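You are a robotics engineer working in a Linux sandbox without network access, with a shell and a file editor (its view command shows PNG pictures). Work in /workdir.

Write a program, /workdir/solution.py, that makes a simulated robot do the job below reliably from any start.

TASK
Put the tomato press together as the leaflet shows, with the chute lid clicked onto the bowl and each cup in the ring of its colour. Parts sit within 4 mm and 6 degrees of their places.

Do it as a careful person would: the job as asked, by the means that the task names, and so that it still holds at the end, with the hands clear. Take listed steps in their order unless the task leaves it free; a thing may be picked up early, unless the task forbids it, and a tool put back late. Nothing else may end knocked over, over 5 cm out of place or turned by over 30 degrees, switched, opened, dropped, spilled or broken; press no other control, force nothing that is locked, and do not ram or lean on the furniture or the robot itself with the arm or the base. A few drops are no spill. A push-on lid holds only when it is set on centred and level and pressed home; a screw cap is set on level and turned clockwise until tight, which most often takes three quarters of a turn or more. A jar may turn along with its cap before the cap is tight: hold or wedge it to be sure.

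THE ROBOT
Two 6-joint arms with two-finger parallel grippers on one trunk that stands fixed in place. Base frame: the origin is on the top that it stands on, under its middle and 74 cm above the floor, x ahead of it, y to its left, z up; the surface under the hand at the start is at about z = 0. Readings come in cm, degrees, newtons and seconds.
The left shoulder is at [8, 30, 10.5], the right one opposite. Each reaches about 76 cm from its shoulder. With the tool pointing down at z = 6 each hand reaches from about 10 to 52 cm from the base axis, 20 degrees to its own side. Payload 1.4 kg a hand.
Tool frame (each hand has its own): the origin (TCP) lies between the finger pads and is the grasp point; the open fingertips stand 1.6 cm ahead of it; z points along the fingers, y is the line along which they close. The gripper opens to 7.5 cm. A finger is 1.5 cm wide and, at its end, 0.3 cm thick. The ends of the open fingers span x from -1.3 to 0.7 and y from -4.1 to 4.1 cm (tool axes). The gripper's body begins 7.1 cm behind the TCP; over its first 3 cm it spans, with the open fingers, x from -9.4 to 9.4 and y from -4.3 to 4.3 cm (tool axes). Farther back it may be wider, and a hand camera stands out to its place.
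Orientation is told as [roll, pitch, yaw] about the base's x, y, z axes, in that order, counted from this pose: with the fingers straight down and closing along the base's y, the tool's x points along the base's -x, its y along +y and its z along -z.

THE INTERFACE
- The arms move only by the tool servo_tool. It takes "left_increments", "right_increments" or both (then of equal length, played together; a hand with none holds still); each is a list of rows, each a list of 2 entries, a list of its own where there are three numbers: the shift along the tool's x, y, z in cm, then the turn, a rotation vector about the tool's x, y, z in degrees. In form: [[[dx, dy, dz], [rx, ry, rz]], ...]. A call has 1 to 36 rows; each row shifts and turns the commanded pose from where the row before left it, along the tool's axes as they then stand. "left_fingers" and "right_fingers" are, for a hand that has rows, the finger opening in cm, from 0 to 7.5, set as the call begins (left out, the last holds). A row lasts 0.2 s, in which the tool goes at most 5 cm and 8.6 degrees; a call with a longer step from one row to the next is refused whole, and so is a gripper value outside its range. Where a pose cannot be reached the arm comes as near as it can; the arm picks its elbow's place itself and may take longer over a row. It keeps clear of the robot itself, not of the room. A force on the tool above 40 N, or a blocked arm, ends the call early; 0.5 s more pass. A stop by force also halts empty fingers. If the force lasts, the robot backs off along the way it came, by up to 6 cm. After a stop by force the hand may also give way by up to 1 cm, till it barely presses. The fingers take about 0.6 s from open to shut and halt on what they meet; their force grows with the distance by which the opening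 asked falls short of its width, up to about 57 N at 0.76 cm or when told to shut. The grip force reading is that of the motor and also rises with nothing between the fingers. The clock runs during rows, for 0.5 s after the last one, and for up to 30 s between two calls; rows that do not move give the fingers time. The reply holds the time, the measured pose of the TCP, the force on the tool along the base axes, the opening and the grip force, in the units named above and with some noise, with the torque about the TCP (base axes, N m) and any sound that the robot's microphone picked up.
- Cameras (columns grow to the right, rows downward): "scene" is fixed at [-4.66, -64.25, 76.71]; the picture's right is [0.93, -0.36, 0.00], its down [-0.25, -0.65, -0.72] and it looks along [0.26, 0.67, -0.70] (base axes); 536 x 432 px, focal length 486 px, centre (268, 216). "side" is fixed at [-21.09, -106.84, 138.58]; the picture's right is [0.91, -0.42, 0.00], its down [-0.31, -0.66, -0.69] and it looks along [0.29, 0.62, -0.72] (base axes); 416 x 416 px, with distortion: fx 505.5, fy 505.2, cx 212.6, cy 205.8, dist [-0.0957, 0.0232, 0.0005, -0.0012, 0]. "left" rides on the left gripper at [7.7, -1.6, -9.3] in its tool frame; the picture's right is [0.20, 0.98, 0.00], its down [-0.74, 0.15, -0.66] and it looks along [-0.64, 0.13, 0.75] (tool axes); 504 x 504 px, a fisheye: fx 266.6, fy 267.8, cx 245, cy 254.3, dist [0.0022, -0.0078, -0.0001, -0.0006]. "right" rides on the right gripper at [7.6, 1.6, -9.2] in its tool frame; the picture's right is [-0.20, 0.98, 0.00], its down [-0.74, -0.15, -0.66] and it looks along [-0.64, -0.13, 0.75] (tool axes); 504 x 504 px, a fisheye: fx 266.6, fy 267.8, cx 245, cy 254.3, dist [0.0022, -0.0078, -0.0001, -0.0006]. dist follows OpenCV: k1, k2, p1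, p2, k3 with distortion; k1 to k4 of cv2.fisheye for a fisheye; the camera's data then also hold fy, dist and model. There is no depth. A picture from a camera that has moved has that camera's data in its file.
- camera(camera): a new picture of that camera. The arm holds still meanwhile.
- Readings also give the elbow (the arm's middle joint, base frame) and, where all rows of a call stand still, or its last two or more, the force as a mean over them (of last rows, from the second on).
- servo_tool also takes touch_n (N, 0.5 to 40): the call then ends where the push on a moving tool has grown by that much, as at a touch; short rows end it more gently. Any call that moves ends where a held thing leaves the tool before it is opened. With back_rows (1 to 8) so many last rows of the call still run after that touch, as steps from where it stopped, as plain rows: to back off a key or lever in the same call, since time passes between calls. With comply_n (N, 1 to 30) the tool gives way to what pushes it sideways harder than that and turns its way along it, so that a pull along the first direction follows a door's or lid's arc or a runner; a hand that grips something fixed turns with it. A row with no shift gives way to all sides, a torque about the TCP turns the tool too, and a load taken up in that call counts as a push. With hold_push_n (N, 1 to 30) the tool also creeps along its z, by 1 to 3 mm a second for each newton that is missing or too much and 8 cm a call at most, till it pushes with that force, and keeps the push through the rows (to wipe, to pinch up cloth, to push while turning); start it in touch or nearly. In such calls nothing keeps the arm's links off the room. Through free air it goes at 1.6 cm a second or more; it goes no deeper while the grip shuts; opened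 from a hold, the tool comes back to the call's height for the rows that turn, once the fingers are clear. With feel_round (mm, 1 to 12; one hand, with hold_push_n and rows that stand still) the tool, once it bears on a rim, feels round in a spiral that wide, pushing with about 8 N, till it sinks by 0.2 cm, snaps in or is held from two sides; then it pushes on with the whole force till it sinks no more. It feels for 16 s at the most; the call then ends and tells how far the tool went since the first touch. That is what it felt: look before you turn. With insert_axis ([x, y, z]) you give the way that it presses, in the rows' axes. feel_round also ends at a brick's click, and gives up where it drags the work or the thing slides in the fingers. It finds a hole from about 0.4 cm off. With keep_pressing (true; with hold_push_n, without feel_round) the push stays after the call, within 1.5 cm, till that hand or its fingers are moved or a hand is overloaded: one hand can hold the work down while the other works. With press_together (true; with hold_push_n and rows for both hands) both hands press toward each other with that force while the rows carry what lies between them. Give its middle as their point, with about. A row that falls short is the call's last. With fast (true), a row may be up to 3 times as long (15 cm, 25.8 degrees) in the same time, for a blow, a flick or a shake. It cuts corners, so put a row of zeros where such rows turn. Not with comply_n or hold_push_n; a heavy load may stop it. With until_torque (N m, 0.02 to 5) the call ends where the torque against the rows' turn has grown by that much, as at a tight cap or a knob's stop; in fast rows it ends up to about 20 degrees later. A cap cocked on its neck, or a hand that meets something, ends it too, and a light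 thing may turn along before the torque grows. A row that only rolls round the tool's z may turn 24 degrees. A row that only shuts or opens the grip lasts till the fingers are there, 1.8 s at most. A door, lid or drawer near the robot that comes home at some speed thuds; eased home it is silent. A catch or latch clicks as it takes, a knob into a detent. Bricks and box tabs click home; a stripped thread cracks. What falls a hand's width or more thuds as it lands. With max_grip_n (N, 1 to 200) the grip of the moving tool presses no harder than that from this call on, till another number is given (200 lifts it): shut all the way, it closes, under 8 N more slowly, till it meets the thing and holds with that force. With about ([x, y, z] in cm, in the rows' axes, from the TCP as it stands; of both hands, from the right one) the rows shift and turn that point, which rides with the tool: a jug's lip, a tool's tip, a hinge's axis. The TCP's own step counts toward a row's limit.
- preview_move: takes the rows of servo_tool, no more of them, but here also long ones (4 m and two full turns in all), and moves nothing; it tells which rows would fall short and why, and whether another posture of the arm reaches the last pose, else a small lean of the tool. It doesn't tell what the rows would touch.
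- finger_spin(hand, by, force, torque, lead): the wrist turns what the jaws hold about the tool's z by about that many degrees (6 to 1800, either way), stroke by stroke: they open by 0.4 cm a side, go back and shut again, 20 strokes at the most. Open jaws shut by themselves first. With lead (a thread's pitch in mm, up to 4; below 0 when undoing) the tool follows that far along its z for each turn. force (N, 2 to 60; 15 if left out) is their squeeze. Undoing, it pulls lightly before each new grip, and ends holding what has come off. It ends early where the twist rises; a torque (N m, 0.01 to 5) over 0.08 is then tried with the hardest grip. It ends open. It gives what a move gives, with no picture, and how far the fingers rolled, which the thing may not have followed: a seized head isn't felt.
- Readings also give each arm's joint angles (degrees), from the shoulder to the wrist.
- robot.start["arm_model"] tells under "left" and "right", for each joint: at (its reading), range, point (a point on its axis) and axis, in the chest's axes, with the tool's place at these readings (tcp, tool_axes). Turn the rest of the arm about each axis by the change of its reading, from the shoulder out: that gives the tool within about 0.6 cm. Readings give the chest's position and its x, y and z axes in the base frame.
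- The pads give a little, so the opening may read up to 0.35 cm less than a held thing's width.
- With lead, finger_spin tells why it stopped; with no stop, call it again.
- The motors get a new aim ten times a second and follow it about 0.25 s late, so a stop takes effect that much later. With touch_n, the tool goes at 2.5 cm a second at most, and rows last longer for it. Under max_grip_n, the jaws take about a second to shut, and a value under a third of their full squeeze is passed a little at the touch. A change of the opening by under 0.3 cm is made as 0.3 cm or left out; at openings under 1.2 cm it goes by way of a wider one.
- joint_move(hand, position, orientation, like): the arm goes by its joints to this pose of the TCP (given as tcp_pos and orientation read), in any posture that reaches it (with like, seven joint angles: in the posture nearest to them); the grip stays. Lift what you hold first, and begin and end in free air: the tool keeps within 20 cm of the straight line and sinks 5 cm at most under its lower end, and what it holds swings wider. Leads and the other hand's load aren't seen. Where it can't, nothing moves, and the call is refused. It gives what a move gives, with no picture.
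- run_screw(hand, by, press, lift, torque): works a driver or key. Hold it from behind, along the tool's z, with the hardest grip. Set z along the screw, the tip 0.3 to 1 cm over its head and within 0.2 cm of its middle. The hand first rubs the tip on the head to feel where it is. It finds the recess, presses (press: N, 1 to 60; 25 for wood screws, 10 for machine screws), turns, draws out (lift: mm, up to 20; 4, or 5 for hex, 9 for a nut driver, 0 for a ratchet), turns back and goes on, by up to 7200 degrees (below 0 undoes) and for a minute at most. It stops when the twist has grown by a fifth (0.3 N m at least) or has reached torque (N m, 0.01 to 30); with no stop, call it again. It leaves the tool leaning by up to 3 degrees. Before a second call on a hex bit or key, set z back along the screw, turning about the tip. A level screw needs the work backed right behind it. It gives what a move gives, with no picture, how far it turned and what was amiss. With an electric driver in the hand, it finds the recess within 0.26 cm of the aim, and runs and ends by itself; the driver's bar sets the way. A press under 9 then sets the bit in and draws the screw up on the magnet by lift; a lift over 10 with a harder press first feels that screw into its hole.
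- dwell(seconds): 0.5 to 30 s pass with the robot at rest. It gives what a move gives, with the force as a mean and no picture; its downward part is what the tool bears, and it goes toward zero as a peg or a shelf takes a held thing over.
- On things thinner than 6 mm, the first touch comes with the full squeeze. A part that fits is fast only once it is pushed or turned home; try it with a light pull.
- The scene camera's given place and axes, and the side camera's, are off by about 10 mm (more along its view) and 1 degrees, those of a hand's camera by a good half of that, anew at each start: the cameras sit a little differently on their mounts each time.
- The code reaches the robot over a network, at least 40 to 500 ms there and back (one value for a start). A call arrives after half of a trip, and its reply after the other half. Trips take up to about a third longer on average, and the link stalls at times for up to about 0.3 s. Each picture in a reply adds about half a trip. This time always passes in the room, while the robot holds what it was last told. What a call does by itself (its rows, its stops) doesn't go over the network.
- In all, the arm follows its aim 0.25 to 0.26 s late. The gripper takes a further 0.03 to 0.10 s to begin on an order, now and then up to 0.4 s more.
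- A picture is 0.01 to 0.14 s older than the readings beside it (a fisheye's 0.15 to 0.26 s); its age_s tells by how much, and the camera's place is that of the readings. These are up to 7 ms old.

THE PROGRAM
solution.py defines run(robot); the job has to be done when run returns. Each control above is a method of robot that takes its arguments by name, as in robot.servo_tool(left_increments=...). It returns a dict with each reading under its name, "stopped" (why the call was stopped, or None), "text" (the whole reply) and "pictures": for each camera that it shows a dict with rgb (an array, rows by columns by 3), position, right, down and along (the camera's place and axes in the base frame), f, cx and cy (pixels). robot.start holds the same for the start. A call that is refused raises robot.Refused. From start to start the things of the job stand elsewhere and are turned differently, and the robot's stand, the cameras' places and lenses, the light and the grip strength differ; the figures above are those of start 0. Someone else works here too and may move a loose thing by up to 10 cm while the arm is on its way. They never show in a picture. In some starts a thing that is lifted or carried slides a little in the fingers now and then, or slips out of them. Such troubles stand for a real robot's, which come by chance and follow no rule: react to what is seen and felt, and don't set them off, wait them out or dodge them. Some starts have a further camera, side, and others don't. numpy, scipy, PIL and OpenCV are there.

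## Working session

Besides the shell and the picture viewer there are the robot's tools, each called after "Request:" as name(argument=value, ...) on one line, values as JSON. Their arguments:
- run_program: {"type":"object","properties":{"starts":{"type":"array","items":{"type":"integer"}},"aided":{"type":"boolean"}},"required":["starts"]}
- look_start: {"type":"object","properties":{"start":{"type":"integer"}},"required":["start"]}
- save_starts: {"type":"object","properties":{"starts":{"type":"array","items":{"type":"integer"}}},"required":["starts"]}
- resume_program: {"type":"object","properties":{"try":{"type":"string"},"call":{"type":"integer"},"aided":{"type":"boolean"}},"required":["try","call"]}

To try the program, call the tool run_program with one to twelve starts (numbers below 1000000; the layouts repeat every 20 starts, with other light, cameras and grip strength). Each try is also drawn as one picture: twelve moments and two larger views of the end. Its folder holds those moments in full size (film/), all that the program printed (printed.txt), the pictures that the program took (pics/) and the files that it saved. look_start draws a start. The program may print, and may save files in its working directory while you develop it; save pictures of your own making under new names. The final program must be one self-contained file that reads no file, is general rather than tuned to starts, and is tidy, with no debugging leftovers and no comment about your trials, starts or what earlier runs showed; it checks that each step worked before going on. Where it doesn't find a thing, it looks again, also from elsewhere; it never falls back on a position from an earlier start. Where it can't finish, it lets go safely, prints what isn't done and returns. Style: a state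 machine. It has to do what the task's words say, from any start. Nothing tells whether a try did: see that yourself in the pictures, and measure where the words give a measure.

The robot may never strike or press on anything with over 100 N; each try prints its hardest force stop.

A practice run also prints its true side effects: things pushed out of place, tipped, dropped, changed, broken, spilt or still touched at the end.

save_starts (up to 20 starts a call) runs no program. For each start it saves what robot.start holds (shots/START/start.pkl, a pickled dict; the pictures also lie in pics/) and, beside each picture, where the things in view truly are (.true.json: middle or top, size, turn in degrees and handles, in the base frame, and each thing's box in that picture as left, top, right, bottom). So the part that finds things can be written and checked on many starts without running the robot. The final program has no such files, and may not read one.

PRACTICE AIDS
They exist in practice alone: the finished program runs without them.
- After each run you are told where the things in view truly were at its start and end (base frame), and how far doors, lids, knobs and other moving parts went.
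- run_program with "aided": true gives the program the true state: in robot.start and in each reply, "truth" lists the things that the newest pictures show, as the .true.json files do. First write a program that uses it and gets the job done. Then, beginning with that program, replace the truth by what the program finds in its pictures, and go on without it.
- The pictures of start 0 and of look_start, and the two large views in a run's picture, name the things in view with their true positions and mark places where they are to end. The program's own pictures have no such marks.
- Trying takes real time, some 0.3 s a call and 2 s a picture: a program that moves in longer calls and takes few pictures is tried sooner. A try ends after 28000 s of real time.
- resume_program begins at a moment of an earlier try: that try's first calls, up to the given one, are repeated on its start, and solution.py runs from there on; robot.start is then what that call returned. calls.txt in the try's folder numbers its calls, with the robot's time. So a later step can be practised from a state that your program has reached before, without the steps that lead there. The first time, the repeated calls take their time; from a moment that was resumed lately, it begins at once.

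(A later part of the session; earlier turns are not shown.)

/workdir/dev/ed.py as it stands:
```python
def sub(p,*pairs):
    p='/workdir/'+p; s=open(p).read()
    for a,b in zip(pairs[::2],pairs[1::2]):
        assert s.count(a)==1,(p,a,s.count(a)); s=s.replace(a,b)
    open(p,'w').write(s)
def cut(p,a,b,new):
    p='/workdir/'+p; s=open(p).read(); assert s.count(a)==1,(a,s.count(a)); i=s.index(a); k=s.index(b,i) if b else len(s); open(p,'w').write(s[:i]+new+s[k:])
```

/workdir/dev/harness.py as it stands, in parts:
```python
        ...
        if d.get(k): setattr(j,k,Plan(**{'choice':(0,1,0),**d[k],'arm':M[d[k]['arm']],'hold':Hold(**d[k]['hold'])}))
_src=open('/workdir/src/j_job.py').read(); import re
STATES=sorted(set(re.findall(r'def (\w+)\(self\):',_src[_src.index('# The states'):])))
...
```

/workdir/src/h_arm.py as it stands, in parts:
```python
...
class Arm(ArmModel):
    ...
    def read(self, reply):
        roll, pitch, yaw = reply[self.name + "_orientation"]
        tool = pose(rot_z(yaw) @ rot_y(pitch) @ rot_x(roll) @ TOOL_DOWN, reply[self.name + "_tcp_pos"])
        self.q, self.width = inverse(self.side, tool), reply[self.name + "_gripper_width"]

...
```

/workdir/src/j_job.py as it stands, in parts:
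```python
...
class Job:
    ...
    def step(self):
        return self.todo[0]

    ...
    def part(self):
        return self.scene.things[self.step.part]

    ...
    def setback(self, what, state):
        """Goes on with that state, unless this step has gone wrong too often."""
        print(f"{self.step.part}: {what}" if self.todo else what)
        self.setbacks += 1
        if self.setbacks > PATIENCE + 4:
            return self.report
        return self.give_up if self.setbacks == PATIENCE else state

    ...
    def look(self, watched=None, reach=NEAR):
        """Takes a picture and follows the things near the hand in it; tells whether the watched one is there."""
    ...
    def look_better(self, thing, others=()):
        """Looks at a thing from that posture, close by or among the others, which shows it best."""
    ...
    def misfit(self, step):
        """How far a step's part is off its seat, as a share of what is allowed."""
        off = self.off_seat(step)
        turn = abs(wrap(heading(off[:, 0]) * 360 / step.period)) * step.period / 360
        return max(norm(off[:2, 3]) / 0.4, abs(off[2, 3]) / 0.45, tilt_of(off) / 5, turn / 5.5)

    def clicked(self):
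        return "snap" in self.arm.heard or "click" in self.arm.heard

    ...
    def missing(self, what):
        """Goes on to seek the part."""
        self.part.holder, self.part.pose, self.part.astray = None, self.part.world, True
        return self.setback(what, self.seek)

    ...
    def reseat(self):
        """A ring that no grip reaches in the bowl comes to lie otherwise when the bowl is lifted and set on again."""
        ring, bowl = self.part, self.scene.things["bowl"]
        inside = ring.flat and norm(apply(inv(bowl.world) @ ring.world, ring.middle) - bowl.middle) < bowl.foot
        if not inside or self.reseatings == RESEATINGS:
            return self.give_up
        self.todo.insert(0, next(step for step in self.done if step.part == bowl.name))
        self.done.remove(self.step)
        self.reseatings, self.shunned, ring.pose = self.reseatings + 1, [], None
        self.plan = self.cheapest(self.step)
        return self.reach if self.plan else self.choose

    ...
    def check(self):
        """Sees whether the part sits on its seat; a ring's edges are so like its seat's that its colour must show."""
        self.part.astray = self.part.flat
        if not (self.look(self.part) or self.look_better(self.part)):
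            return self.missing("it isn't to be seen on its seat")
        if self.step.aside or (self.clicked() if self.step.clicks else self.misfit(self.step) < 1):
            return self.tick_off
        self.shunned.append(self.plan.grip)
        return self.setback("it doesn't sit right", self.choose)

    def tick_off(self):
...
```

```bash
cd /workdir && awk '/^choose.* seal/{p=1} p' runs/042_start79/log.txt | grep -v "^  File\|^    [a-z^~]* = \|move#" | cut -c1-210 | head -90
```

```text
choose #80 seal 662s
  plan left tilt 18 drop 0.5 cost 13.9
reach #80 seal 663s
  look19#82 l True seal 0.90/103 d0.54 a0.5; green cup 0.82/83 d0.27 a0.7; red cup 0.74/40 d0.05 a0.3; base 0.78/173 d0.15 a0.2; bowl 0.48/18 d0.10 a0.2 MISS; cage 0.76/406 d0.16 a0.2; pusher 0.86/63 d0.15 a0.1
  plan left tilt 18 drop 0.5 cost 14.1
grasp #82 seal 684s
  look20#84 l True seal 0.88/104 d0.20 a0.1; green cup 0.81/86 d0.06 a0.4; red cup 0.59/39 d0.11 a0.4; base 0.76/164 d0.10 a0.2; cage 0.76/308 d0.13 a0.4; pusher 0.84/57 d0.05 a0.2
    fingers 4.00 -> 3.8 1.9
  look21#89 l True seal 0.71/103 d2.48 a4.5; green cup 0.84/82 d0.12 a0.2; red cup 0.75/36 d0.08 a0.2; base 0.74/159 d0.13 a0.3; bowl 0.72/20 d0.02 a0.0; cage 0.79/333 d0.10 a0.1; pusher 0.86/59 d0.07 a0.0
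     inhand -0.15 -0.76 -2.30 -3.63 2.42 -4.96 | off seat -17.32 -6.42 -9.42 tilt 4.3 yaw -104.9
lost #89 seal 709s
    fingers 5.54 -> 5.51 0.1
  look22#91 l None green cup 0.84/85 d0.06 a0.4; red cup 0.73/40 d0.06 a0.2; base 0.76/181 d0.06 a0.2; cage 0.78/331 d0.02 a0.1; pusher 0.88/59 d0.05 a0.0; seal 0.89/103 d0.80 a0.1
!! seal: it isn't in the fingers
seek #91 seal 718s
    find seal {'fallen': True} True 29.33 25.21 0.29 tilt 1
  look23#93 l True seal 0.89/103 d0.39 a0.5; seal 0.83/106 d0.05 a0.1; green cup 0.80/60 d0.09 a0.3; red cup 0.84/22 d0.07 a0.1; base 0.80/121 d0.04 a0.1; cage 0.75/427 d0.03 a0.1; pusher 0.85/51 d0.04 a0.1
    find seal {'fallen': True} True 29.34 25.26 0.30 tilt 0
choose #93 seal 784s
  plan left tilt 18 drop 0.5 cost 13.9
reach #93 seal 788s
  look24#95 l True seal 0.85/106 d0.73 a29.9; seal 0.89/104 d0.05 a0.2; green cup 0.88/86 d0.03 a0.2; red cup 0.75/41 d0.08 a0.4; base 0.80/156 d0.07 a0.1; bowl 0.34/16 d0.05 a0.1 MISS; cage 0.78/389 d0.03 a0.1
  plan left tilt 18 drop 0.5 cost 14.1
grasp #95 seal 813s
  look25#97 l True seal 0.86/104 d0.06 a0.2; green cup 0.83/87 d0.03 a0.2; red cup 0.53/40 d0.05 a0.1; base 0.77/141 d0.04 a0.1; cage 0.74/315 d0.04 a0.1; pusher 0.86/52 d0.02 a0.0
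    fingers 4.00 -> 4.03 1.1
  look26#102 l True seal 0.71/104 d2.50 a4.6; green cup 0.84/65 d0.06 a0.1; red cup 0.77/40 d0.01 a0.1; base 0.74/162 d0.06 a0.1; cage 0.76/340 d0.02 a0.1; pusher 0.87/55 d0.04 a0.1
     inhand -0.64 0.48 -2.40 4.06 2.24 -7.56 | off seat -17.20 -6.25 -9.47 tilt 4.4 yaw 6.1
lost #102 seal 848s
    fingers 5.54 -> 5.57 0.0
  look27#104 l None green cup 0.83/86 d0.00 a0.1; red cup 0.73/40 d0.01 a0.1; base 0.76/148 d0.06 a0.1; cage 0.76/343 d0.00 a0.1; pusher 0.87/55 d0.03 a0.0; seal 0.88/103 d0.73 a0.1
!! seal: it isn't in the fingers
seek #104 seal 856s
    find seal {'fallen': True} True 29.52 25.28 0.27 tilt 0
  look28#106 l True seal 0.89/103 d0.67 a29.6; seal 0.86/106 d0.03 a0.1; green cup 0.80/58 d0.08 a0.2; red cup 0.79/22 d0.07 a0.1; base 0.80/122 d0.06 a0.0; cage 0.74/429 d0.01 a0.1; pusher 0.84/51 d0.05 a0.1
    find seal {'fallen': True} True 29.54 25.31 0.32 tilt 1
choose #106 seal 914s
  plan left tilt 18 drop 0.5 cost 16.5
reach #106 seal 916s
  look29#108 l True seal 0.86/106 d0.70 a29.8; seal 0.87/102 d0.04 a0.1; green cup 0.81/56 d0.07 a0.2; red cup 0.82/45 d0.03 a0.2; base 0.80/136 d0.07 a0.2; bowl 0.63/23 d0.03 a0.1; cage 0.75/405 d0.03 a0.1; pu
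  plan left tilt 18 drop 0.5 cost 16.7
grasp #108 seal 934s
  look30#110 l True seal 0.86/104 d0.03 a0.1; green cup 0.85/56 d0.03 a0.0; red cup 0.72/41 d0.03 a0.1; base 0.78/110 d0.04 a0.2; cage 0.75/377 d0.06 a0.1; pusher 0.93/38 d0.02 a0.0
    fingers 4.00 -> 3.97 1.1
  look31#115 l True seal 0.80/96 d0.22 a1.6; green cup 0.80/47 d0.12 a0.2; red cup 0.79/31 d0.03 a0.0; base 0.74/114 d0.08 a0.0; cage 0.75/392 d0.06 a0.1; pusher 0.87/42 d0.04 a0.0
     inhand -0.05 0.02 -0.10 0.39 1.77 0.03 | off seat -16.54 -6.15 -7.30 tilt 2.0 yaw 14.1
carry #115 seal 960s
  look32#117 l True seal 0.77/95 d0.02 a0.1; green cup 0.76/51 d0.18 a0.2; red cup 0.68/97 d0.21 a0.2; base 0.76/169 d0.09 a0.3; bowl 0.76/259 d0.02 a0.2
     inhand -0.05 0.03 -0.11 0.33 1.69 0.70 | off seat 0.48 -0.23 6.95 tilt 0.3 yaw 79.8
  plan left tilt 18 drop 0.3 cost 16.7
enter #117 seal 979s
  look33#120 l True seal 0.77/61 d0.10 a0.5; green cup 0.88/49 d0.20 a0.4; red cup 0.68/109 d0.15 a0.1; base 0.77/168 d0.17 a0.1; bowl 0.72/238 d0.08 a0.2; cage 0.75/197 d0.08 a0.1
     inhand -0.12 0.04 -0.05 0.20 1.34 0.54 | off seat -0.01 -0.01 2.20 tilt 0.6 yaw 79.7
lower #121 seal 996s
release #122 seal 999s
    fingers 5.24 -> 5.28 0.0
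check #124 seal 1004s
  look34#125 l True seal 0.72/47 d0.30 a7.9; green cup 0.81/43 d0.14 a0.2; red cup 0.71/101 d0.09 a0.1; base 0.75/170 d0.10 a0.1; bowl 0.76/272 d0.05 a0.1; cage 0.78/199 d0.12 a0.1
     off seat 0.14 0.16 -0.15 tilt 7.7 yaw 80.1
!! seal: it doesn't sit right
choose #125 seal 1010s
!! seal: no grip takes it from where it is to its seat
relay #125 seal 1011s
reseat #125 seal 1064s
reach #125 bowl 1073s
  look35#127 l True bowl 0.72/265 d0.24 a0.3; green cup 0.59/48 d0.19 a0.2; red cup 0.69/81 d0.07 a0.1; base 0.76/177 d0.09 a0.1
     off seat -0.05 -0.11 0.02 tilt 0.1 yaw 0.1
  plan left tilt 30 drop 0.3 cost 7.9
grasp #127 bowl 1101s
  look36#129 l True bowl 0.71/258 d0.06 a0.2; green cup 0.66/59 d0.13 a0.2; red cup 0.73/88 d0.04 a0.2; base 0.78/172 d0.06 a0.1
     off seat -0.05 -0.11 0.02 tilt 0.1 yaw -1.8
    fingers 0.00 -> 0.32 54.7
  look37#135 l True bowl 0.74/224 d0.28 a1.3; green cup 0.65/47 d0.23 a0.2; red cup 0.71/77 d0.10 a0.0; base 0.72/157 d0.09 a0.2
     inhand -0.26 0.01 0.13 1.10 0.28 1.05 | off seat -0.08 -0.08 7.41 tilt 0.9 yaw -1.0
carry #135 bowl 1130s
  look38#137 l True bowl 0.73/224 d0.02 a0.1; green cup 0.66/45 d0.08 a0.1; red cup 0.72/74 d0.11 a0.0; base 0.76/155 d0.08 a0.2
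     inhand -0.26 0.01 0.14 1.14 0.28 1.06 | off seat 0.11 -0.10 7.28 tilt 0.5 yaw -0.2
  plan left tilt 30 drop 0.0 cost 7.9
enter #137 bowl 1142s
  look39#139 l True bowl 0.75/224 d0.01 a0.1; green cup 0.77/77 d0.27 a0.3; red cup 0.71/93 d0.07 a0.1; base 0.79/132 d0.18 a0.0
     inhand -0.26 0.02 0.14 1.18 0.29 1.08 | off seat -0.01 -0.12 2.39 tilt 0.4 yaw -0.1
lower #141 bowl 1159s
release #143 bowl 1166s
    fingers 1.20 -> 1.19 0.1
check #145 bowl 1170s
  look40#146 l True bowl 0.72/271 d0.12 a0.2; green cup 0.57/43 d0.17 a0.1; red cup 0.70/85 d0.03 a0.2; base 0.76/179 d0.11 a0.2
     off seat 0.05 0.04 0.02 tilt 0.2 yaw -0.2
tick_off #146 bowl 1173s
choose #146 seal 1173s
!! CRASH Traceback (most recent call last):
```

```bash
cd /workdir && sed -n '1,310p' src/g_scene.py
```

```text
# ---------------------------------------------------------------- finding and following the things

#        name: shape, order, colour (mean and spread of brightness, red over green, yellow over blue)
LOOKS = {
    "green cup": (cup_shape, 0, ((3.8, -0.6, 0.28), (0.5, 0.2, 0.12))),
    "red cup": (cup_shape, 0, ((3.7, 1.2, 0.72), (0.6, 0.35, 0.25))),
    "base": (base_shape, 1, ((4.6, 0.03, 0.14), (0.5, 0.05, 0.05))),
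    "bowl": (bowl_shape, 1, ((4.4, -0.07, -0.035), (0.3, 0.04, 0.04))),
    "funnel": (funnel_shape, 0, ((4.1, 0.95, 0.57), (0.4, 0.27, 0.18))),
    "lid": (lid_shape, 0, ((4.7, -0.045, -0.025), (0.3, 0.04, 0.04))),
    "sieve": (sieve_shape, 0, ((4.25, -0.04, 0.01), (0.45, 0.06, 0.05))),
    "cage": (cage_shape, 6, ((4.75, 0.03, 0.13), (0.35, 0.05, 0.04))),
    "pusher": (pusher_shape, 0, ((3.5, -0.03, -0.01), (0.3, 0.07, 0.05))),
    "auger": (auger_shape, 2, ((3.85, 0.3, 0.43), (0.35, 0.09, 0.16))),
    "seal": (seal_shape, 0, ((3.8, -0.47, -0.67), (0.65, 0.16, 0.2))),
    "green tray": (tray_shape, 2, ((4.4, -0.18, 0.045), (0.3, 0.04, 0.04))),
    "white tray": (tray_shape, 2, ((4.9, 0.04, 0.06), (0.35, 0.04, 0.04))),
}
TABLE = np.stack(np.meshgrid(np.arange(-4, 60, 0.6), np.arange(-85, 85, 0.6)), -1).reshape(-1, 2)
MAST = [Lathe([(0, 0), (5.2, 0), (5.2, 5), (0, 5)], drawn=False),
        Lathe([(0, 0), (3, 0), (3, 90), (0, 90)], pose(rot_y(-12), (0, 0, 4)), drawn=False)]
STANDING = sigmas(0.7, 0.7, 0.2, 0.15, 0.15, 5)
FALLEN = sigmas(0.7, 0.7, 0.6, 7, 7, 7)
NUDGED = sigmas(1.2, 1.2, 0.05, 0.1, 0.1, 8)
SLID = sigmas(0.5, 0.5, 0.6, 7, 7, 7)
GOOD_FIT, FAIR_FIT, NO_FIT, LEAST_EDGES = 0.6, 0.5, 0.3, 14
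GOOD_COLOUR, FAINT_COLOUR = 0.55, 0.3
FOUND_AT = {"auger": FAIR_FIT}  # its flights hardly show against its core


def visible(view, points, blockers):
    """Those of the points, in the camera's axes, that the picture shows."""
    points = points[view.usable[view.index(view.project(points))] > 0]
    for solids, at in blockers:
        points = points[first_hit(solids, at, np.zeros(3), points) > 1]
    return points


def colour_share(view, thing, M, blockers):
    """How well the colour goes with the thing where it would show at pose M, and what share of it would."""
    step = len(thing.points) // 200 + 1
    points, normals = apply(M, thing.points[::step]), thing.normals[::step] @ M[:3, :3].T
    points = (points + 0.05 * normals)[(unit(-points) * normals).sum(1) > 0.2]
    points = points[first_hit(thing.shape, M, np.zeros(3), points) > 1]
    shown = visible(view, points, blockers)
    likeness = view.likeness(thing.colour)[view.index(view.project(shown))]
    return likeness.sum() / max(len(shown), 1), len(shown) / max(len(points), 1)


def tumbled(view, camera, thing):
    """Poses, each with its spread, in which a flat ring may lie at the largest patches of its colour."""
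    mask = view.likeness(thing.colour) > 0.4
    patches = cv2.connectedComponents(cv2.dilate(mask.astype(np.uint8), np.ones((9, 9))))[1] * mask
    sizes = np.bincount(patches[mask], minlength=1)
    for label in np.argsort(-sizes)[:min((sizes > 80).sum(), 2)]:
        rays = view.rays(cv2.convexHull(np.argwhere(patches == label)[:, ::-1])[:, 0]) @ camera[:3, :3].T
        apart = cdist(rays, rays)
        ray = unit(rays[list(np.unravel_index(apart.argmax(), apart.shape))].sum(0))
        far = min(2 * thing.radius / apart.max(), (camera[2, 3] - thing.middle[2]) / max(-ray[2], 0.01))
        spread = sigmas(0.3, 0.3, 0.3, 11, 11, 11) + np.pad(np.outer(ray, ray) * (0.06 * far) ** 2, (0, 3))
        for tilt in range(0, 181, 30):
            for bearing in np.linspace(0, 360, int(10 * math.sin(math.radians(tilt))) + 1, endpoint=False):
                R = rot_z(bearing) @ rot_y(tilt)
                yield pose(R, camera[:3, 3] + far * ray - R @ thing.middle), thing.about_middle(spread, R)


class Hunt:
    """A search of the whole table, in one picture, for a thing that stands upright on it."""

    def __init__(self, view, camera, thing, blockers):
        self.view, self.thing, self.eye, self.to_camera = view, thing, camera[:3, 3], inv(camera)
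        self.rng, self.outlines = np.random.default_rng(0), {}
        self.free = view.usable.copy()
        for solid in blockers[0][0]:
            corners = view.project(apply(blockers[0][1], solid.points))
            cv2.fillConvexPoly(self.free, cv2.convexHull(corners.astype(np.int32)), 0)
        self.likeness = view.likeness(thing.colour) * self.free

    def bearing(self, places):
        return np.degrees(np.arctan2(self.eye[1] - places[:, 1], self.eye[0] - places[:, 0]))

    def pixels(self, places, points):
        """Where these points of the thing would show, for each of its places (x, y, turn)."""
        M = spin(2, places[:, 2])
        M[:, :2, 3], M[:, 2, 3] = places[:, :2], self.thing.stands_at
        M = (self.to_camera @ M).astype(np.float32)
        return self.view.project(points.astype(np.float32) @ M[:, :3, :3].swapaxes(1, 2) + M[:, None, :3, 3])

    def colour(self, places, count):
        points = self.thing.points[np.linspace(0, len(self.thing.points) - 1, count).astype(int)]
        at = self.view.index(self.pixels(places, points))
        return self.likeness[at].sum(1) / np.maximum(self.free[at].sum(1), 0.5 * count)

    def outline(self, far, bearing):
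        """Edge points, and points just beyond them, as they show from that far and that side."""
        if (far, bearing) not in self.outlines:
            eye = rot_z(bearing) @ [far, 0, self.eye[2]]
            p, t, n, there, _ = all_edges(self.thing.shape, eye)
            k = np.flatnonzero(there)
            k = k[::len(k) // 250 + 1]
            k = k[first_hit(self.thing.shape, np.eye(4), eye, p[k] + 0.04 * n[k] - eye) > 1]
            k = k[np.linspace(0, len(k) - 1, 70).astype(int)]
            self.outlines[far, bearing] = np.stack([p[k], p[k] + 0.05 * t[k]])
        return self.outlines[far, bearing]

    def edges(self, places, level):
        far = 8 * np.rint(norm(places[:, :2] - self.eye[:2], axis=1) / 8) + 0.1
        bearing = 30 * np.rint((self.bearing(places) - places[:, 2]) % (360 / (self.thing.order or 360)) / 30)
        keys, which = np.unique(np.c_[far, bearing], axis=0, return_inverse=True)
        value = np.zeros(len(places))
        for k, key in enumerate(keys):
            at, beyond = (self.pixels(places[which == k], p) for p in self.outline(*key))
            index = self.view.index(at)
            seen = self.view.edge_maps()[level][(bin_of((beyond - at)[..., ::-1] * [-1, 1]), *index)]
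            value[which == k] = (seen * self.free[index]).sum(1) / np.maximum(self.free[index].sum(1), 45)
        return value * BLURS[level]

    def turned(self, places):
        """The places with their turns brought into one period; a round thing faces the eye."""
        order, bearing = self.thing.order, self.bearing(places)
        places[:, 2] = bearing - ((bearing - places[:, 2]) % (360 / order) if order else 0)
        return places

    def quartered(self, places):
        """The places, each turned about the thing's middle by some quarter turns, which may leave it much alike."""
        turns = 90 * self.rng.integers(0, 4, len(places))
        swings = spin(2, places[:, 2]) - spin(2, places[:, 2] + turns)
        return places + np.c_[swings[:, :2, :3] @ self.thing.middle, turns]

    def best_places(self, allowed, count):
        places = self.turned(np.c_[allowed, self.rng.uniform(0, 360, len(allowed))])
        places = np.repeat(places[self.colour(places, 12) > 0.25], 8 if self.thing.order == 1 else 1, 0)
        places[:, 2] = self.rng.uniform(0, 360, len(places))
        places = self.turned(places[self.rng.permutation(len(places))[:4000]])
        lever = np.array([1, 1, math.radians(self.thing.radius) if self.thing.order else 0])
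        for level, step in ((0, 0.1 * self.thing.radius), (0, 0.05 * self.thing.radius), (1, 0.2), (1, 0)):
            if not len(places):
                return []
            value = self.edges(places, level) + 0.5 * self.colour(places, 40)
            order, kept = np.argsort(-value)[:500], []
            while len(order) and len(kept) < (24 if step > 0.2 else 8 if step else count):
                kept.append(places[order[0]])
                order = order[norm((places[order] - kept[-1]) * lever, axis=1) > max(2 * step, 1.0)]
            places = np.array(kept)
            if step:
                more = self.quartered(np.repeat(places, 100 if self.thing.order else 50, 0))
                places = self.turned(np.r_[places, more + self.rng.normal(size=more.shape) * step / (lever + 1e-9)])
        return [pose(rot_z(a), (x, y, self.thing.stands_at)) for x, y, a in places]


class Scene:
    """All that the hands' cameras have told of the things."""

    def __init__(self, belief):
        self.belief = belief
        self.things = {name: Thing(name, shape(), colour, order) for name, (shape, order, colour) in LOOKS.items()}
        self.base, self.red_side = self.things["base"], 0.0

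    def known(self):
        return [thing for thing in self.things.values() if thing.pose is not None]

    def put(self, thing, holder, world, spread):
        """The thing now rides with this holder, at that pose within that covariance."""
        thing.holder, thing.pose = holder, world if holder is None else inv(holder.world) @ world
        thing.solids, thing.astray = thing.shape, False
        self.belief.reset(thing, spread)

    def loose(self, thing):
        """Whether it stands free on the table or in a ring, so that someone may move it."""
        return thing.name not in TRAYS and (thing.holder is None or thing.holder is self.base and thing.pose[2, 3] < 2)

    def carries(self, arm):
        return any(thing.holder is arm for thing in self.known())

    def astray(self):
        return [thing for thing in self.things.values() if thing.astray and self.loose(thing)]

    def doubt(self, thing, spread):
        self.belief.fade(self.belief.rows[thing], 1.0, spread)

    def blockers(self, arm, thing):
        to_camera = inv(arm.camera)
        return [(finger_shape(round(arm.width, 1)), inv(arm.mount))] + [
            (other.solids, to_camera @ other.world) for other in self.known() if other is not thing]

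    @staticmethod
    def sight(arm, world):
        """A pose in the camera's axes, and the terms of the error that the arm adds to it."""
        M = inv(arm.camera) @ world
        return M, [(member, -J) for member, J in arm.terms(world)] + arm.mount_terms(M)

    def colour_shows(self, arm, view, thing, M, least=GOOD_COLOUR):
        return colour_share(view, thing, M, self.blockers(arm, thing))[0] > least

    def fit_fingers(self, arm, view):
        M = inv(arm.mount)
        terms = arm.mount_terms(M)
        fit = locate(view, finger_shape(round(arm.width, 2)), M, self.belief.spread(terms), tries=5)
        if fit.score > GOOD_FIT:
            self.belief.learn(terms, M, fit)

    def follow(self, arm, view, thing, unsure=False):
        """Fits a known thing to a picture: True if it is there, False if not, None if the picture can't tell.

        If unsure, the thing may have moved a little since it was last seen."""
        (M, terms), blockers = self.sight(arm, thing.world), self.blockers(arm, thing)
        terms += thing.terms(thing.world)
        spread = self.belief.spread(terms) + FIT_FLOOR
        turns = (-24, -16, -8, 8, 16, 24) if thing.features and spread[5, 5] > 7 ** 2 else ()
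        fit = locate(view, thing.solids, M, spread, blockers, turns=turns)
        if unsure and fit.score < 0.7:
            doubt = SLID if thing.holder else thing.about_middle(NUDGED, thing.world[:3, :3])
            doubt = doubt + SLID * (thing.holder is None and tilt_of(thing.world) > 4)
            moved = locate(view, thing.solids, M, spread + doubt, blockers, tries=5)
            if moved.score > max(fit.score + 0.08, FAIR_FIT) and moved.count > LEAST_EDGES:
                self.doubt(thing, doubt)
                fit = moved
        depth = np.r_[unit(inv(M)[:3, 3]), 0, 0, 0] * (0 if thing.solids is thing.shape else 0.3)
        return self.accept(arm, view, thing, fit, thing.floor + np.outer(depth, depth))

    def accept(self, arm, view, thing, fit, floor):
        """Takes a fit in if it is good enough; edges alone aren't, for a thing that is astray."""
        if fit.count < LEAST_EDGES:
            return None
        if fit.score < FAIR_FIT or thing.astray and not self.colour_shows(arm, view, thing, fit.pose):
            thing.astray |= fit.count > 2 * LEAST_EDGES and (fit.score < NO_FIT or thing is self.base)
            return False
        thing.astray = False
        M, terms = self.sight(arm, thing.world)
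        self.belief.learn(terms + thing.terms(thing.world), M, fit, floor)
        if thing is self.base:
            self.read_rings(arm, view)
        else:
            self.find_turn(arm, view, thing)
        return True

    def guesses(self, arm, view, thing, within, fallen):
        """Poses that a thing may have, each with its spread, its head start, and the turns to be tried as well."""
        if thing.flat and (fallen or thing.pose is not None):
            return [(world, spread, 0, ()) for world, spread in tumbled(view, arm.camera, thing)]
        places = self.open_places(thing, 0.5 if fallen else 0.8)
        if within < np.inf:
            places = places[norm(places - thing.world[:2, 3], axis=1) < within]
        standing = STANDING * (1 if thing.small else np.diag([1, 1, 0.01, 1, 1, 1]))
        upright = Hunt(view, arm.camera, thing, self.blockers(arm, thing)).best_places(places, 3)
        guesses = [(world, standing, 0.04, ()) for world in upright]
        if fallen and thing.small:
            guesses += [(world, thing.about_middle(FALLEN, world[:3, :3]), 0, ()) for world in upright]
            for tilt in thing.lying_tilts():
                rest = thing.resting(rot_y(tilt))
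                lying = Thing(thing.name, transformed(thing.shape, rest), thing.colour, 1)
                turns = np.arange(0, 360 / thing.order, 15)[1:] if thing.features else ()
                for world in Hunt(view, arm.camera, lying, self.blockers(arm, thing)).best_places(places, 2):
                    guesses.append((world @ rest, thing.about_middle(FALLEN, rest[:3, :3]), 0, turns))
        return guesses

    def find(self, arm, view, thing, within=np.inf, fallen=False):
        """Looks for a thing all over the table, or that near its last place; tells whether it was found.

        One that may have fallen is also sought aslant, and on its side."""
        best, stands = (0, None), (thing.pose, thing.holder)
        for world, spread, bonus, turns in self.guesses(arm, view, thing, within, fallen):
            thing.pose, thing.holder = world, None
            (M, terms), blockers = self.sight(arm, world), self.blockers(arm, thing)
            fit = locate(view, thing.shape, M, self.belief.spread(terms) + spread, blockers,
                         swarm=600 if bonus or thing.flat else 2500, turns=turns)
            colour, share = colour_share(view, thing, fit.pose, blockers)
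            enough = (fit.score - NO_FIT) * fit.count > (9 if share > 0.6 or thing.flat and fallen else 55)
            if enough and fit.score > FOUND_AT.get(thing.name, GOOD_FIT) and colour > GOOD_COLOUR:
                best = max(best, (fit.score + 0.3 * colour + bonus, (fit, world, spread)), key=lambda pair: pair[0])
        thing.pose, thing.holder = stands
        if best[1] is None:
            return False
        fit, world, spread = best[1]
        self.put(thing, None, world, spread)
        thing.turn_proof = 0
        return self.accept(arm, view, thing, fit, thing.floor + sigmas(0, 0, 0, 0, 0, 5))

    def open_places(self, thing, apart):
        """The places on the table that are apart from the other things by this share of both feet."""
        places = TABLE[norm(TABLE, axis=1) > 4 + thing.foot]
        for other in self.known():
            if other is not thing and other.holder is None and (other.name in TRAYS) == (thing.name in TRAYS):
                away = norm(places - apply(other.pose, other.middle)[:2], axis=1)
                places = places[away > apart * (thing.foot + other.foot)]
        return places

    def find_turn(self, arm, view, thing):
        """Tries every turn of a nearly round thing about its axis, unless an earlier picture has settled it."""
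        if not thing.features or thing.turn_proof > 6 or thing.holder is not None:
            return
        M = inv(arm.camera) @ thing.world
        blockers = self.blockers(arm, thing) + [(thing.body, M)]
        turns, merits = np.arange(0, 360 / thing.order, 3), []
        for turn in turns:
            o = Outline(view, thing.features, M @ pose(rot_z(turn)), blockers)
            merits.append((view.agreement(o.pixels, o.normals, 1.5) - 0.35) @ o.weight if len(o.ids) else 0)
        merits, best = np.array(merits), turns[np.argmax(merits)]
        proof = merits.max() - merits[np.abs(wrap((turns - best) * thing.order)) > 25].max()
        if proof > thing.turn_proof:
            thing.turn_proof = proof
            self.belief.turn(thing, wrap(best * thing.order) / thing.order, 3)

    def read_rings(self, arm, view):
        """Gathers on which side of the base the red ring lies: it is the redder one."""
        circle = Lathe.revolve([[3.7, 0.05]], np.linspace(0, 2 * np.pi, 40))
        for side in (-1, 1):
            points = apply(inv(arm.camera) @ self.base.world, circle + RING * [side, 1, 1])
            points = visible(view, points, self.blockers(arm, None))
            self.red_side += side * view.tints[view.index(view.project(points))][:, 1].sum()
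```

```bash
cd /workdir/dev && cat > ed1.py <<'E'
exec(open('ed.py').read())
sub('src/j_job.py','''        self.part.astray = self.part.flat
        if not (self.look(self.part) or self.look_better(self.part)):
            return self.missing("it isn't to be seen on its seat")
        if self.step.aside or (self.clicked() if self.step.clicks else self.misfit(self.step) < 1):
            return self.tick_off
        self.shunned.append(self.plan.grip)
        return self.setback("it doesn't sit right", self.choose)
''','''        step, part = self.step, self.part
        part.astray = part.flat
        seen = self.look(part) or self.look_better(part)
        if seen and (step.aside or (self.clicked() if step.clicks else self.misfit(step) < 1)):
            return self.tick_off
        self.shunned.append(self.plan.grip)
        if part.flat or not seen:
            return self.missing("it isn't plainly seen on its seat")
        return self.setback("it doesn't sit right", self.choose)
''','''        self.reseatings, self.shunned, ring.pose = self.reseatings + 1, [], None
''','''        self.reseatings, self.shunned, ring.pose, ring.holder = self.reseatings + 1, [], None, None
''')
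E
python ed1.py && cd .. && echo '{"resume":"/workdir/runs/042_start79/state124_check.pkl","until":"cage"}' > dev/cfg.json; for s in 72 80 89 74 75; do echo == $s; grep -B6 -A8 '!! [a-z]' runs/042_start$s/log.txt | grep -v "move#" | cut -c1-170 | head -24; done
```

```text
== 72
    fingers 0.00 -> 4.75 60.2
  look48#181 l True lid 0.74/239 d0.15 a0.4; funnel 0.71/112 d0.03 a0.1
     inhand -0.11 0.04 -0.11 0.44 -0.29 -0.17 | off seat 26.69 11.73 -12.98 tilt 0.8 yaw -138.7
carry #181 lid 1243s
    ## servo_tool {} stopped in row 8 (left hand): the held thing left the tool; the commanded pose is now the measured one
!! lid: the arm was stopped: stopped in row 8 (left hand): the held thing left the tool; the commanded pose is now the measured one
recover #182 lid 1249s
  look49#185 l False lid 0.07/210 d0.07 a0.3 MISS
     inhand -0.11 0.04 -0.11 0.44 -0.29 -0.17 | off seat 24.45 9.61 3.43 tilt 2.6 yaw -138.8
lost #185 lid 1256s
    fingers 7.06 -> 7.07 0.0
  look50#187 l None lid 0.76/124 d2.16 a0.3
!! lid: it isn't in the fingers
seek #187 lid 1261s
    find lid {'fallen': True} True 42.36 -7.63 0.35 tilt 0
choose #187 lid 1267s
  plan left tilt 40 drop 0.0 cost 2.9
reach #187 lid 1269s
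  look51#189 l True lid 0.77/124 d0.10 a0.2; lid 0.76/239 d0.11 a0.0; funnel 0.73/134 d0.03 a0.1
  plan left tilt 40 drop 0.0 cost 3.0
== 80
  look21#79 l True seal 0.69/104 d1.74 a6.4; base 0.84/135 d0.10 a0.3; bowl 0.90/43 d0.06 a0.0; cage 0.82/262 d0.08 a0.2; pusher 0.75/127 d0.06 a0.1
     inhand -0.46 -0.74 -1.48 -5.59 3.13 -1.31 | off seat -20.66 -11.08 -9.24 tilt 6.7 yaw -89.5
lost #79 seal 663s
    fingers 5.54 -> 5.54 0.2
  look22#81 l None green cup 0.81/18 d0.07 a0.1; base 0.87/132 d0.08 a0.2; bowl 0.90/39 d0.04 a0.1; cage 0.83/264 d0.02 a0.2; pusher 0.74/126 d0.04 a0.1; seal 0.89/103 d1
!! seal: it isn't in the fingers
seek #81 seal 670s
    find seal {'fallen': True} True 23.51 28.35 0.27 tilt 1
  look23#83 l True seal 0.90/102 d0.55 a29.2; seal 0.92/107 d0.18 a0.2; green cup 0.72/27 d0.19 a0.3; red cup 0.82/40 d0.13 a0.3; base 0.80/159 d0.06 a0.1; sieve 0.94/23 
    find seal {'fallen': True} True 23.67 28.42 0.20 tilt 0
choose #83 seal 724s
  plan left tilt 14 drop 0.5 cost 16.6
reach #83 seal 725s
== 89
tick_off #114 cage 895s
choose #114 sieve 895s
  plan left tilt 30 drop 1.1 cost 8.3
reach #114 sieve 897s
  look31#117 l False sieve 0.21/204 d0.07 a0.1 MISS
!! sieve: it isn't where it was
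  plan left tilt 30 drop 1.1 cost 8.3
seek #117 sieve 919s
    find sieve {'fallen': True} True 29.96 46.30 0.39 tilt 0
choose #117 sieve 928s
  plan left tilt 30 drop 1.1 cost 8.0
reach #117 sieve 931s
  look32#119 l True sieve 0.84/255 d0.16 a0.7; sieve 0.84/205 d0.26 a0.2
== 74
tick_off #139 sieve 1017s
choose #139 auger 1017s
  plan right tilt 30 drop 0.0 cost 4.5
reach #139 auger 1020s
  look37#142 r False auger 0.08/160 d0.29 a0.0 MISS
!! auger: it isn't where it was
  plan right tilt 30 drop 0.0 cost 4.5
seek #142 auger 1040s
    find auger {'fallen': True} True 11.11 -52.80 0.22 tilt 0
choose #142 auger 1055s
  plan right tilt 30 drop 0.0 cost 5.0
reach #142 auger 1060s
  look38#144 r True auger 0.72/153 d0.14 a0.1; auger 0.80/157 d0.20 a0.1
== 75
choose #36 green cup 436s
  plan left tilt 20 drop 0.0 cost 3.1
reach #36 green cup 451s
    find auger  False 
  look7#38 l False green cup 0.19/152 d0.23 a0.3 MISS; red cup 0.85/72 d0.27 a0.1; base 0.82/141 d0.11 a0.5; lid 0.78/112 d0.14 a0.1; auger 0.41/102 d0.07 a0.1 MISS
!! green cup: it isn't where it was
  plan left tilt 20 drop 0.0 cost 3.1
seek #38 green cup 476s
    find green cup {'fallen': True} True 28.38 -8.36 0.27 tilt 0
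choose #38 green cup 489s
  plan left tilt 20 drop 0.0 cost 3.1
reach #38 green cup 502s
  look8#40 l True green cup 0.81/117 d1.00 a0.2; green cup 0.79/156 d0.26 a0.5; funnel 0.60/102 d0.27 a0.2; lid 0.74/184 d0.12 a0.1; auger 0.72/66 d0.10 a0.1
```

Request:
resume_program(try="042_start79", call=124)

```text
start 79: the program ran to its end; ended at 407 s after 5 calls; force stops 0; side effects: none; picture: runs/043_start79/film.png
truly, at the start (base frame, cm): tomato press base middle [33.2, 8.8, 7.5], turned -86.0 degrees; green skin cup middle [26.2, -15.4, 3.9], turned -83.0 degrees; red sauce cup middle [30.4, -30.6, 3.9], turned 72.0 degrees; press bowl middle [37.6, 45.9, 3.5], turned -86.0 degrees; shaft seal middle [28.4, 25.3, 1.0], turned -175.0 degrees; wiper cage middle [39.4, 30.4, 3.6], turned -86.0 degrees; sieve basket middle [21.3, 49.1, 4.2], turned -111.0 degrees; press auger middle [16.2, -27.7, 3.7], turned -110.0 degrees; feed funnel middle [43.6, -31.1, 2.2], turned -83.0 degrees; tomato pusher middle [23.2, 36.2, 4.4], turned -86.0 degrees; chute lid middle [41.7, -16.0, 4.7], turned -83.0 degrees; white drying tray middle [35.9, -24.2, 0.6], turned -83.0 degrees; green drying tray middle [31.9, 38.3, 0.6], turned -86.0 degrees; press leaflet middle [59.3, 8.9, 13.3], turned -90.0 degrees
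truly, at the end (base frame, cm): tomato press base middle [33.2, 8.8, 7.5], turned -86.0 degrees; green skin cup middle [26.5, 14.2, 4.0], turned -75.0 degrees; red sauce cup middle [27.2, 2.7, 4.0], turned 85.0 degrees; press bowl middle [35.7, 9.0, 13.1], turned -87.0 degrees; shaft seal middle [36.2, 9.0, 11.1], turned -110.0 degrees; wiper cage middle [39.4, 30.4, 3.6], turned -86.0 degrees; sieve basket middle [21.3, 49.1, 4.2], turned -111.0 degrees; press auger middle [16.2, -27.7, 3.7], turned -110.0 degrees; feed funnel middle [43.6, -31.1, 2.2], turned -83.0 degrees; tomato pusher middle [23.2, 36.1, 4.4], turned -86.0 degrees; chute lid middle [41.7, -16.0, 4.7], turned -83.0 degrees; press leaflet middle [59.3, 8.9, 13.3], turned -90.0 degrees; white drying tray middle [35.9, -24.2, 0.6], turned -83.0 degrees; green drying tray middle [31.9, 38.3, 0.6], turned -86.0 degrees
seal: it isn't plainly seen on its seat
```

```bash
cd /workdir && cut -c1-200 runs/043_start79/log.txt | head -30; echo '{}' > dev/cfg.json
```

```text
check #124 seal 0s
  look34#125 l True seal 0.73/47 d0.34 a7.7; green cup 0.82/43 d0.14 a0.2; red cup 0.72/102 d0.10 a0.0; base 0.75/170 d0.11 a0.1; bowl 0.76/272 d0.04 a0.2; cage 0.77/200 d0.11 a0.1
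     off seat 0.15 0.17 -0.16 tilt 7.6 yaw 80.1
!! seal: it isn't plainly seen on its seat
seek #125 seal 5s
    find seal {'fallen': True} False 
    move#126 l n4 err -0.03 -0.08 0.12 dq 0.3 F [-2.4, 1.5, -3.8] w 5.28
  look35#127 l True seal 0.90/84 d0.22 a0.7; red cup 0.48/18 d0.10 a0.1 MISS; base 0.70/103 d0.08 a0.2; bowl 0.72/260 d0.04 a0.1
    find seal {'fallen': True} True 37.23 9.27 10.31 tilt 1
    move#128 l n4 err 0.13 -0.09 -0.03 dq 0.3 F [-5.6, 4.3, -5.6] w 5.28
  look36#129 l True seal 0.92/83 d0.13 a0.6; seal 0.94/81 d0.07 a0.2; base 0.72/82 d0.03 a0.2; bowl 0.78/229 d0.02 a0.2
    find seal {'fallen': True} True 37.26 9.26 10.25 tilt 1
choose #129 seal 49s
  plan left tilt 18 drop 0.3 cost 16.7
tick_off #129 seal 49s
choose #129 cage 49s
end 49s {'camera': 6, 'ncamera': 3, 'rows': 10, 'servo_tool': 17, 'nservo_tool': 2} cpu 27
```

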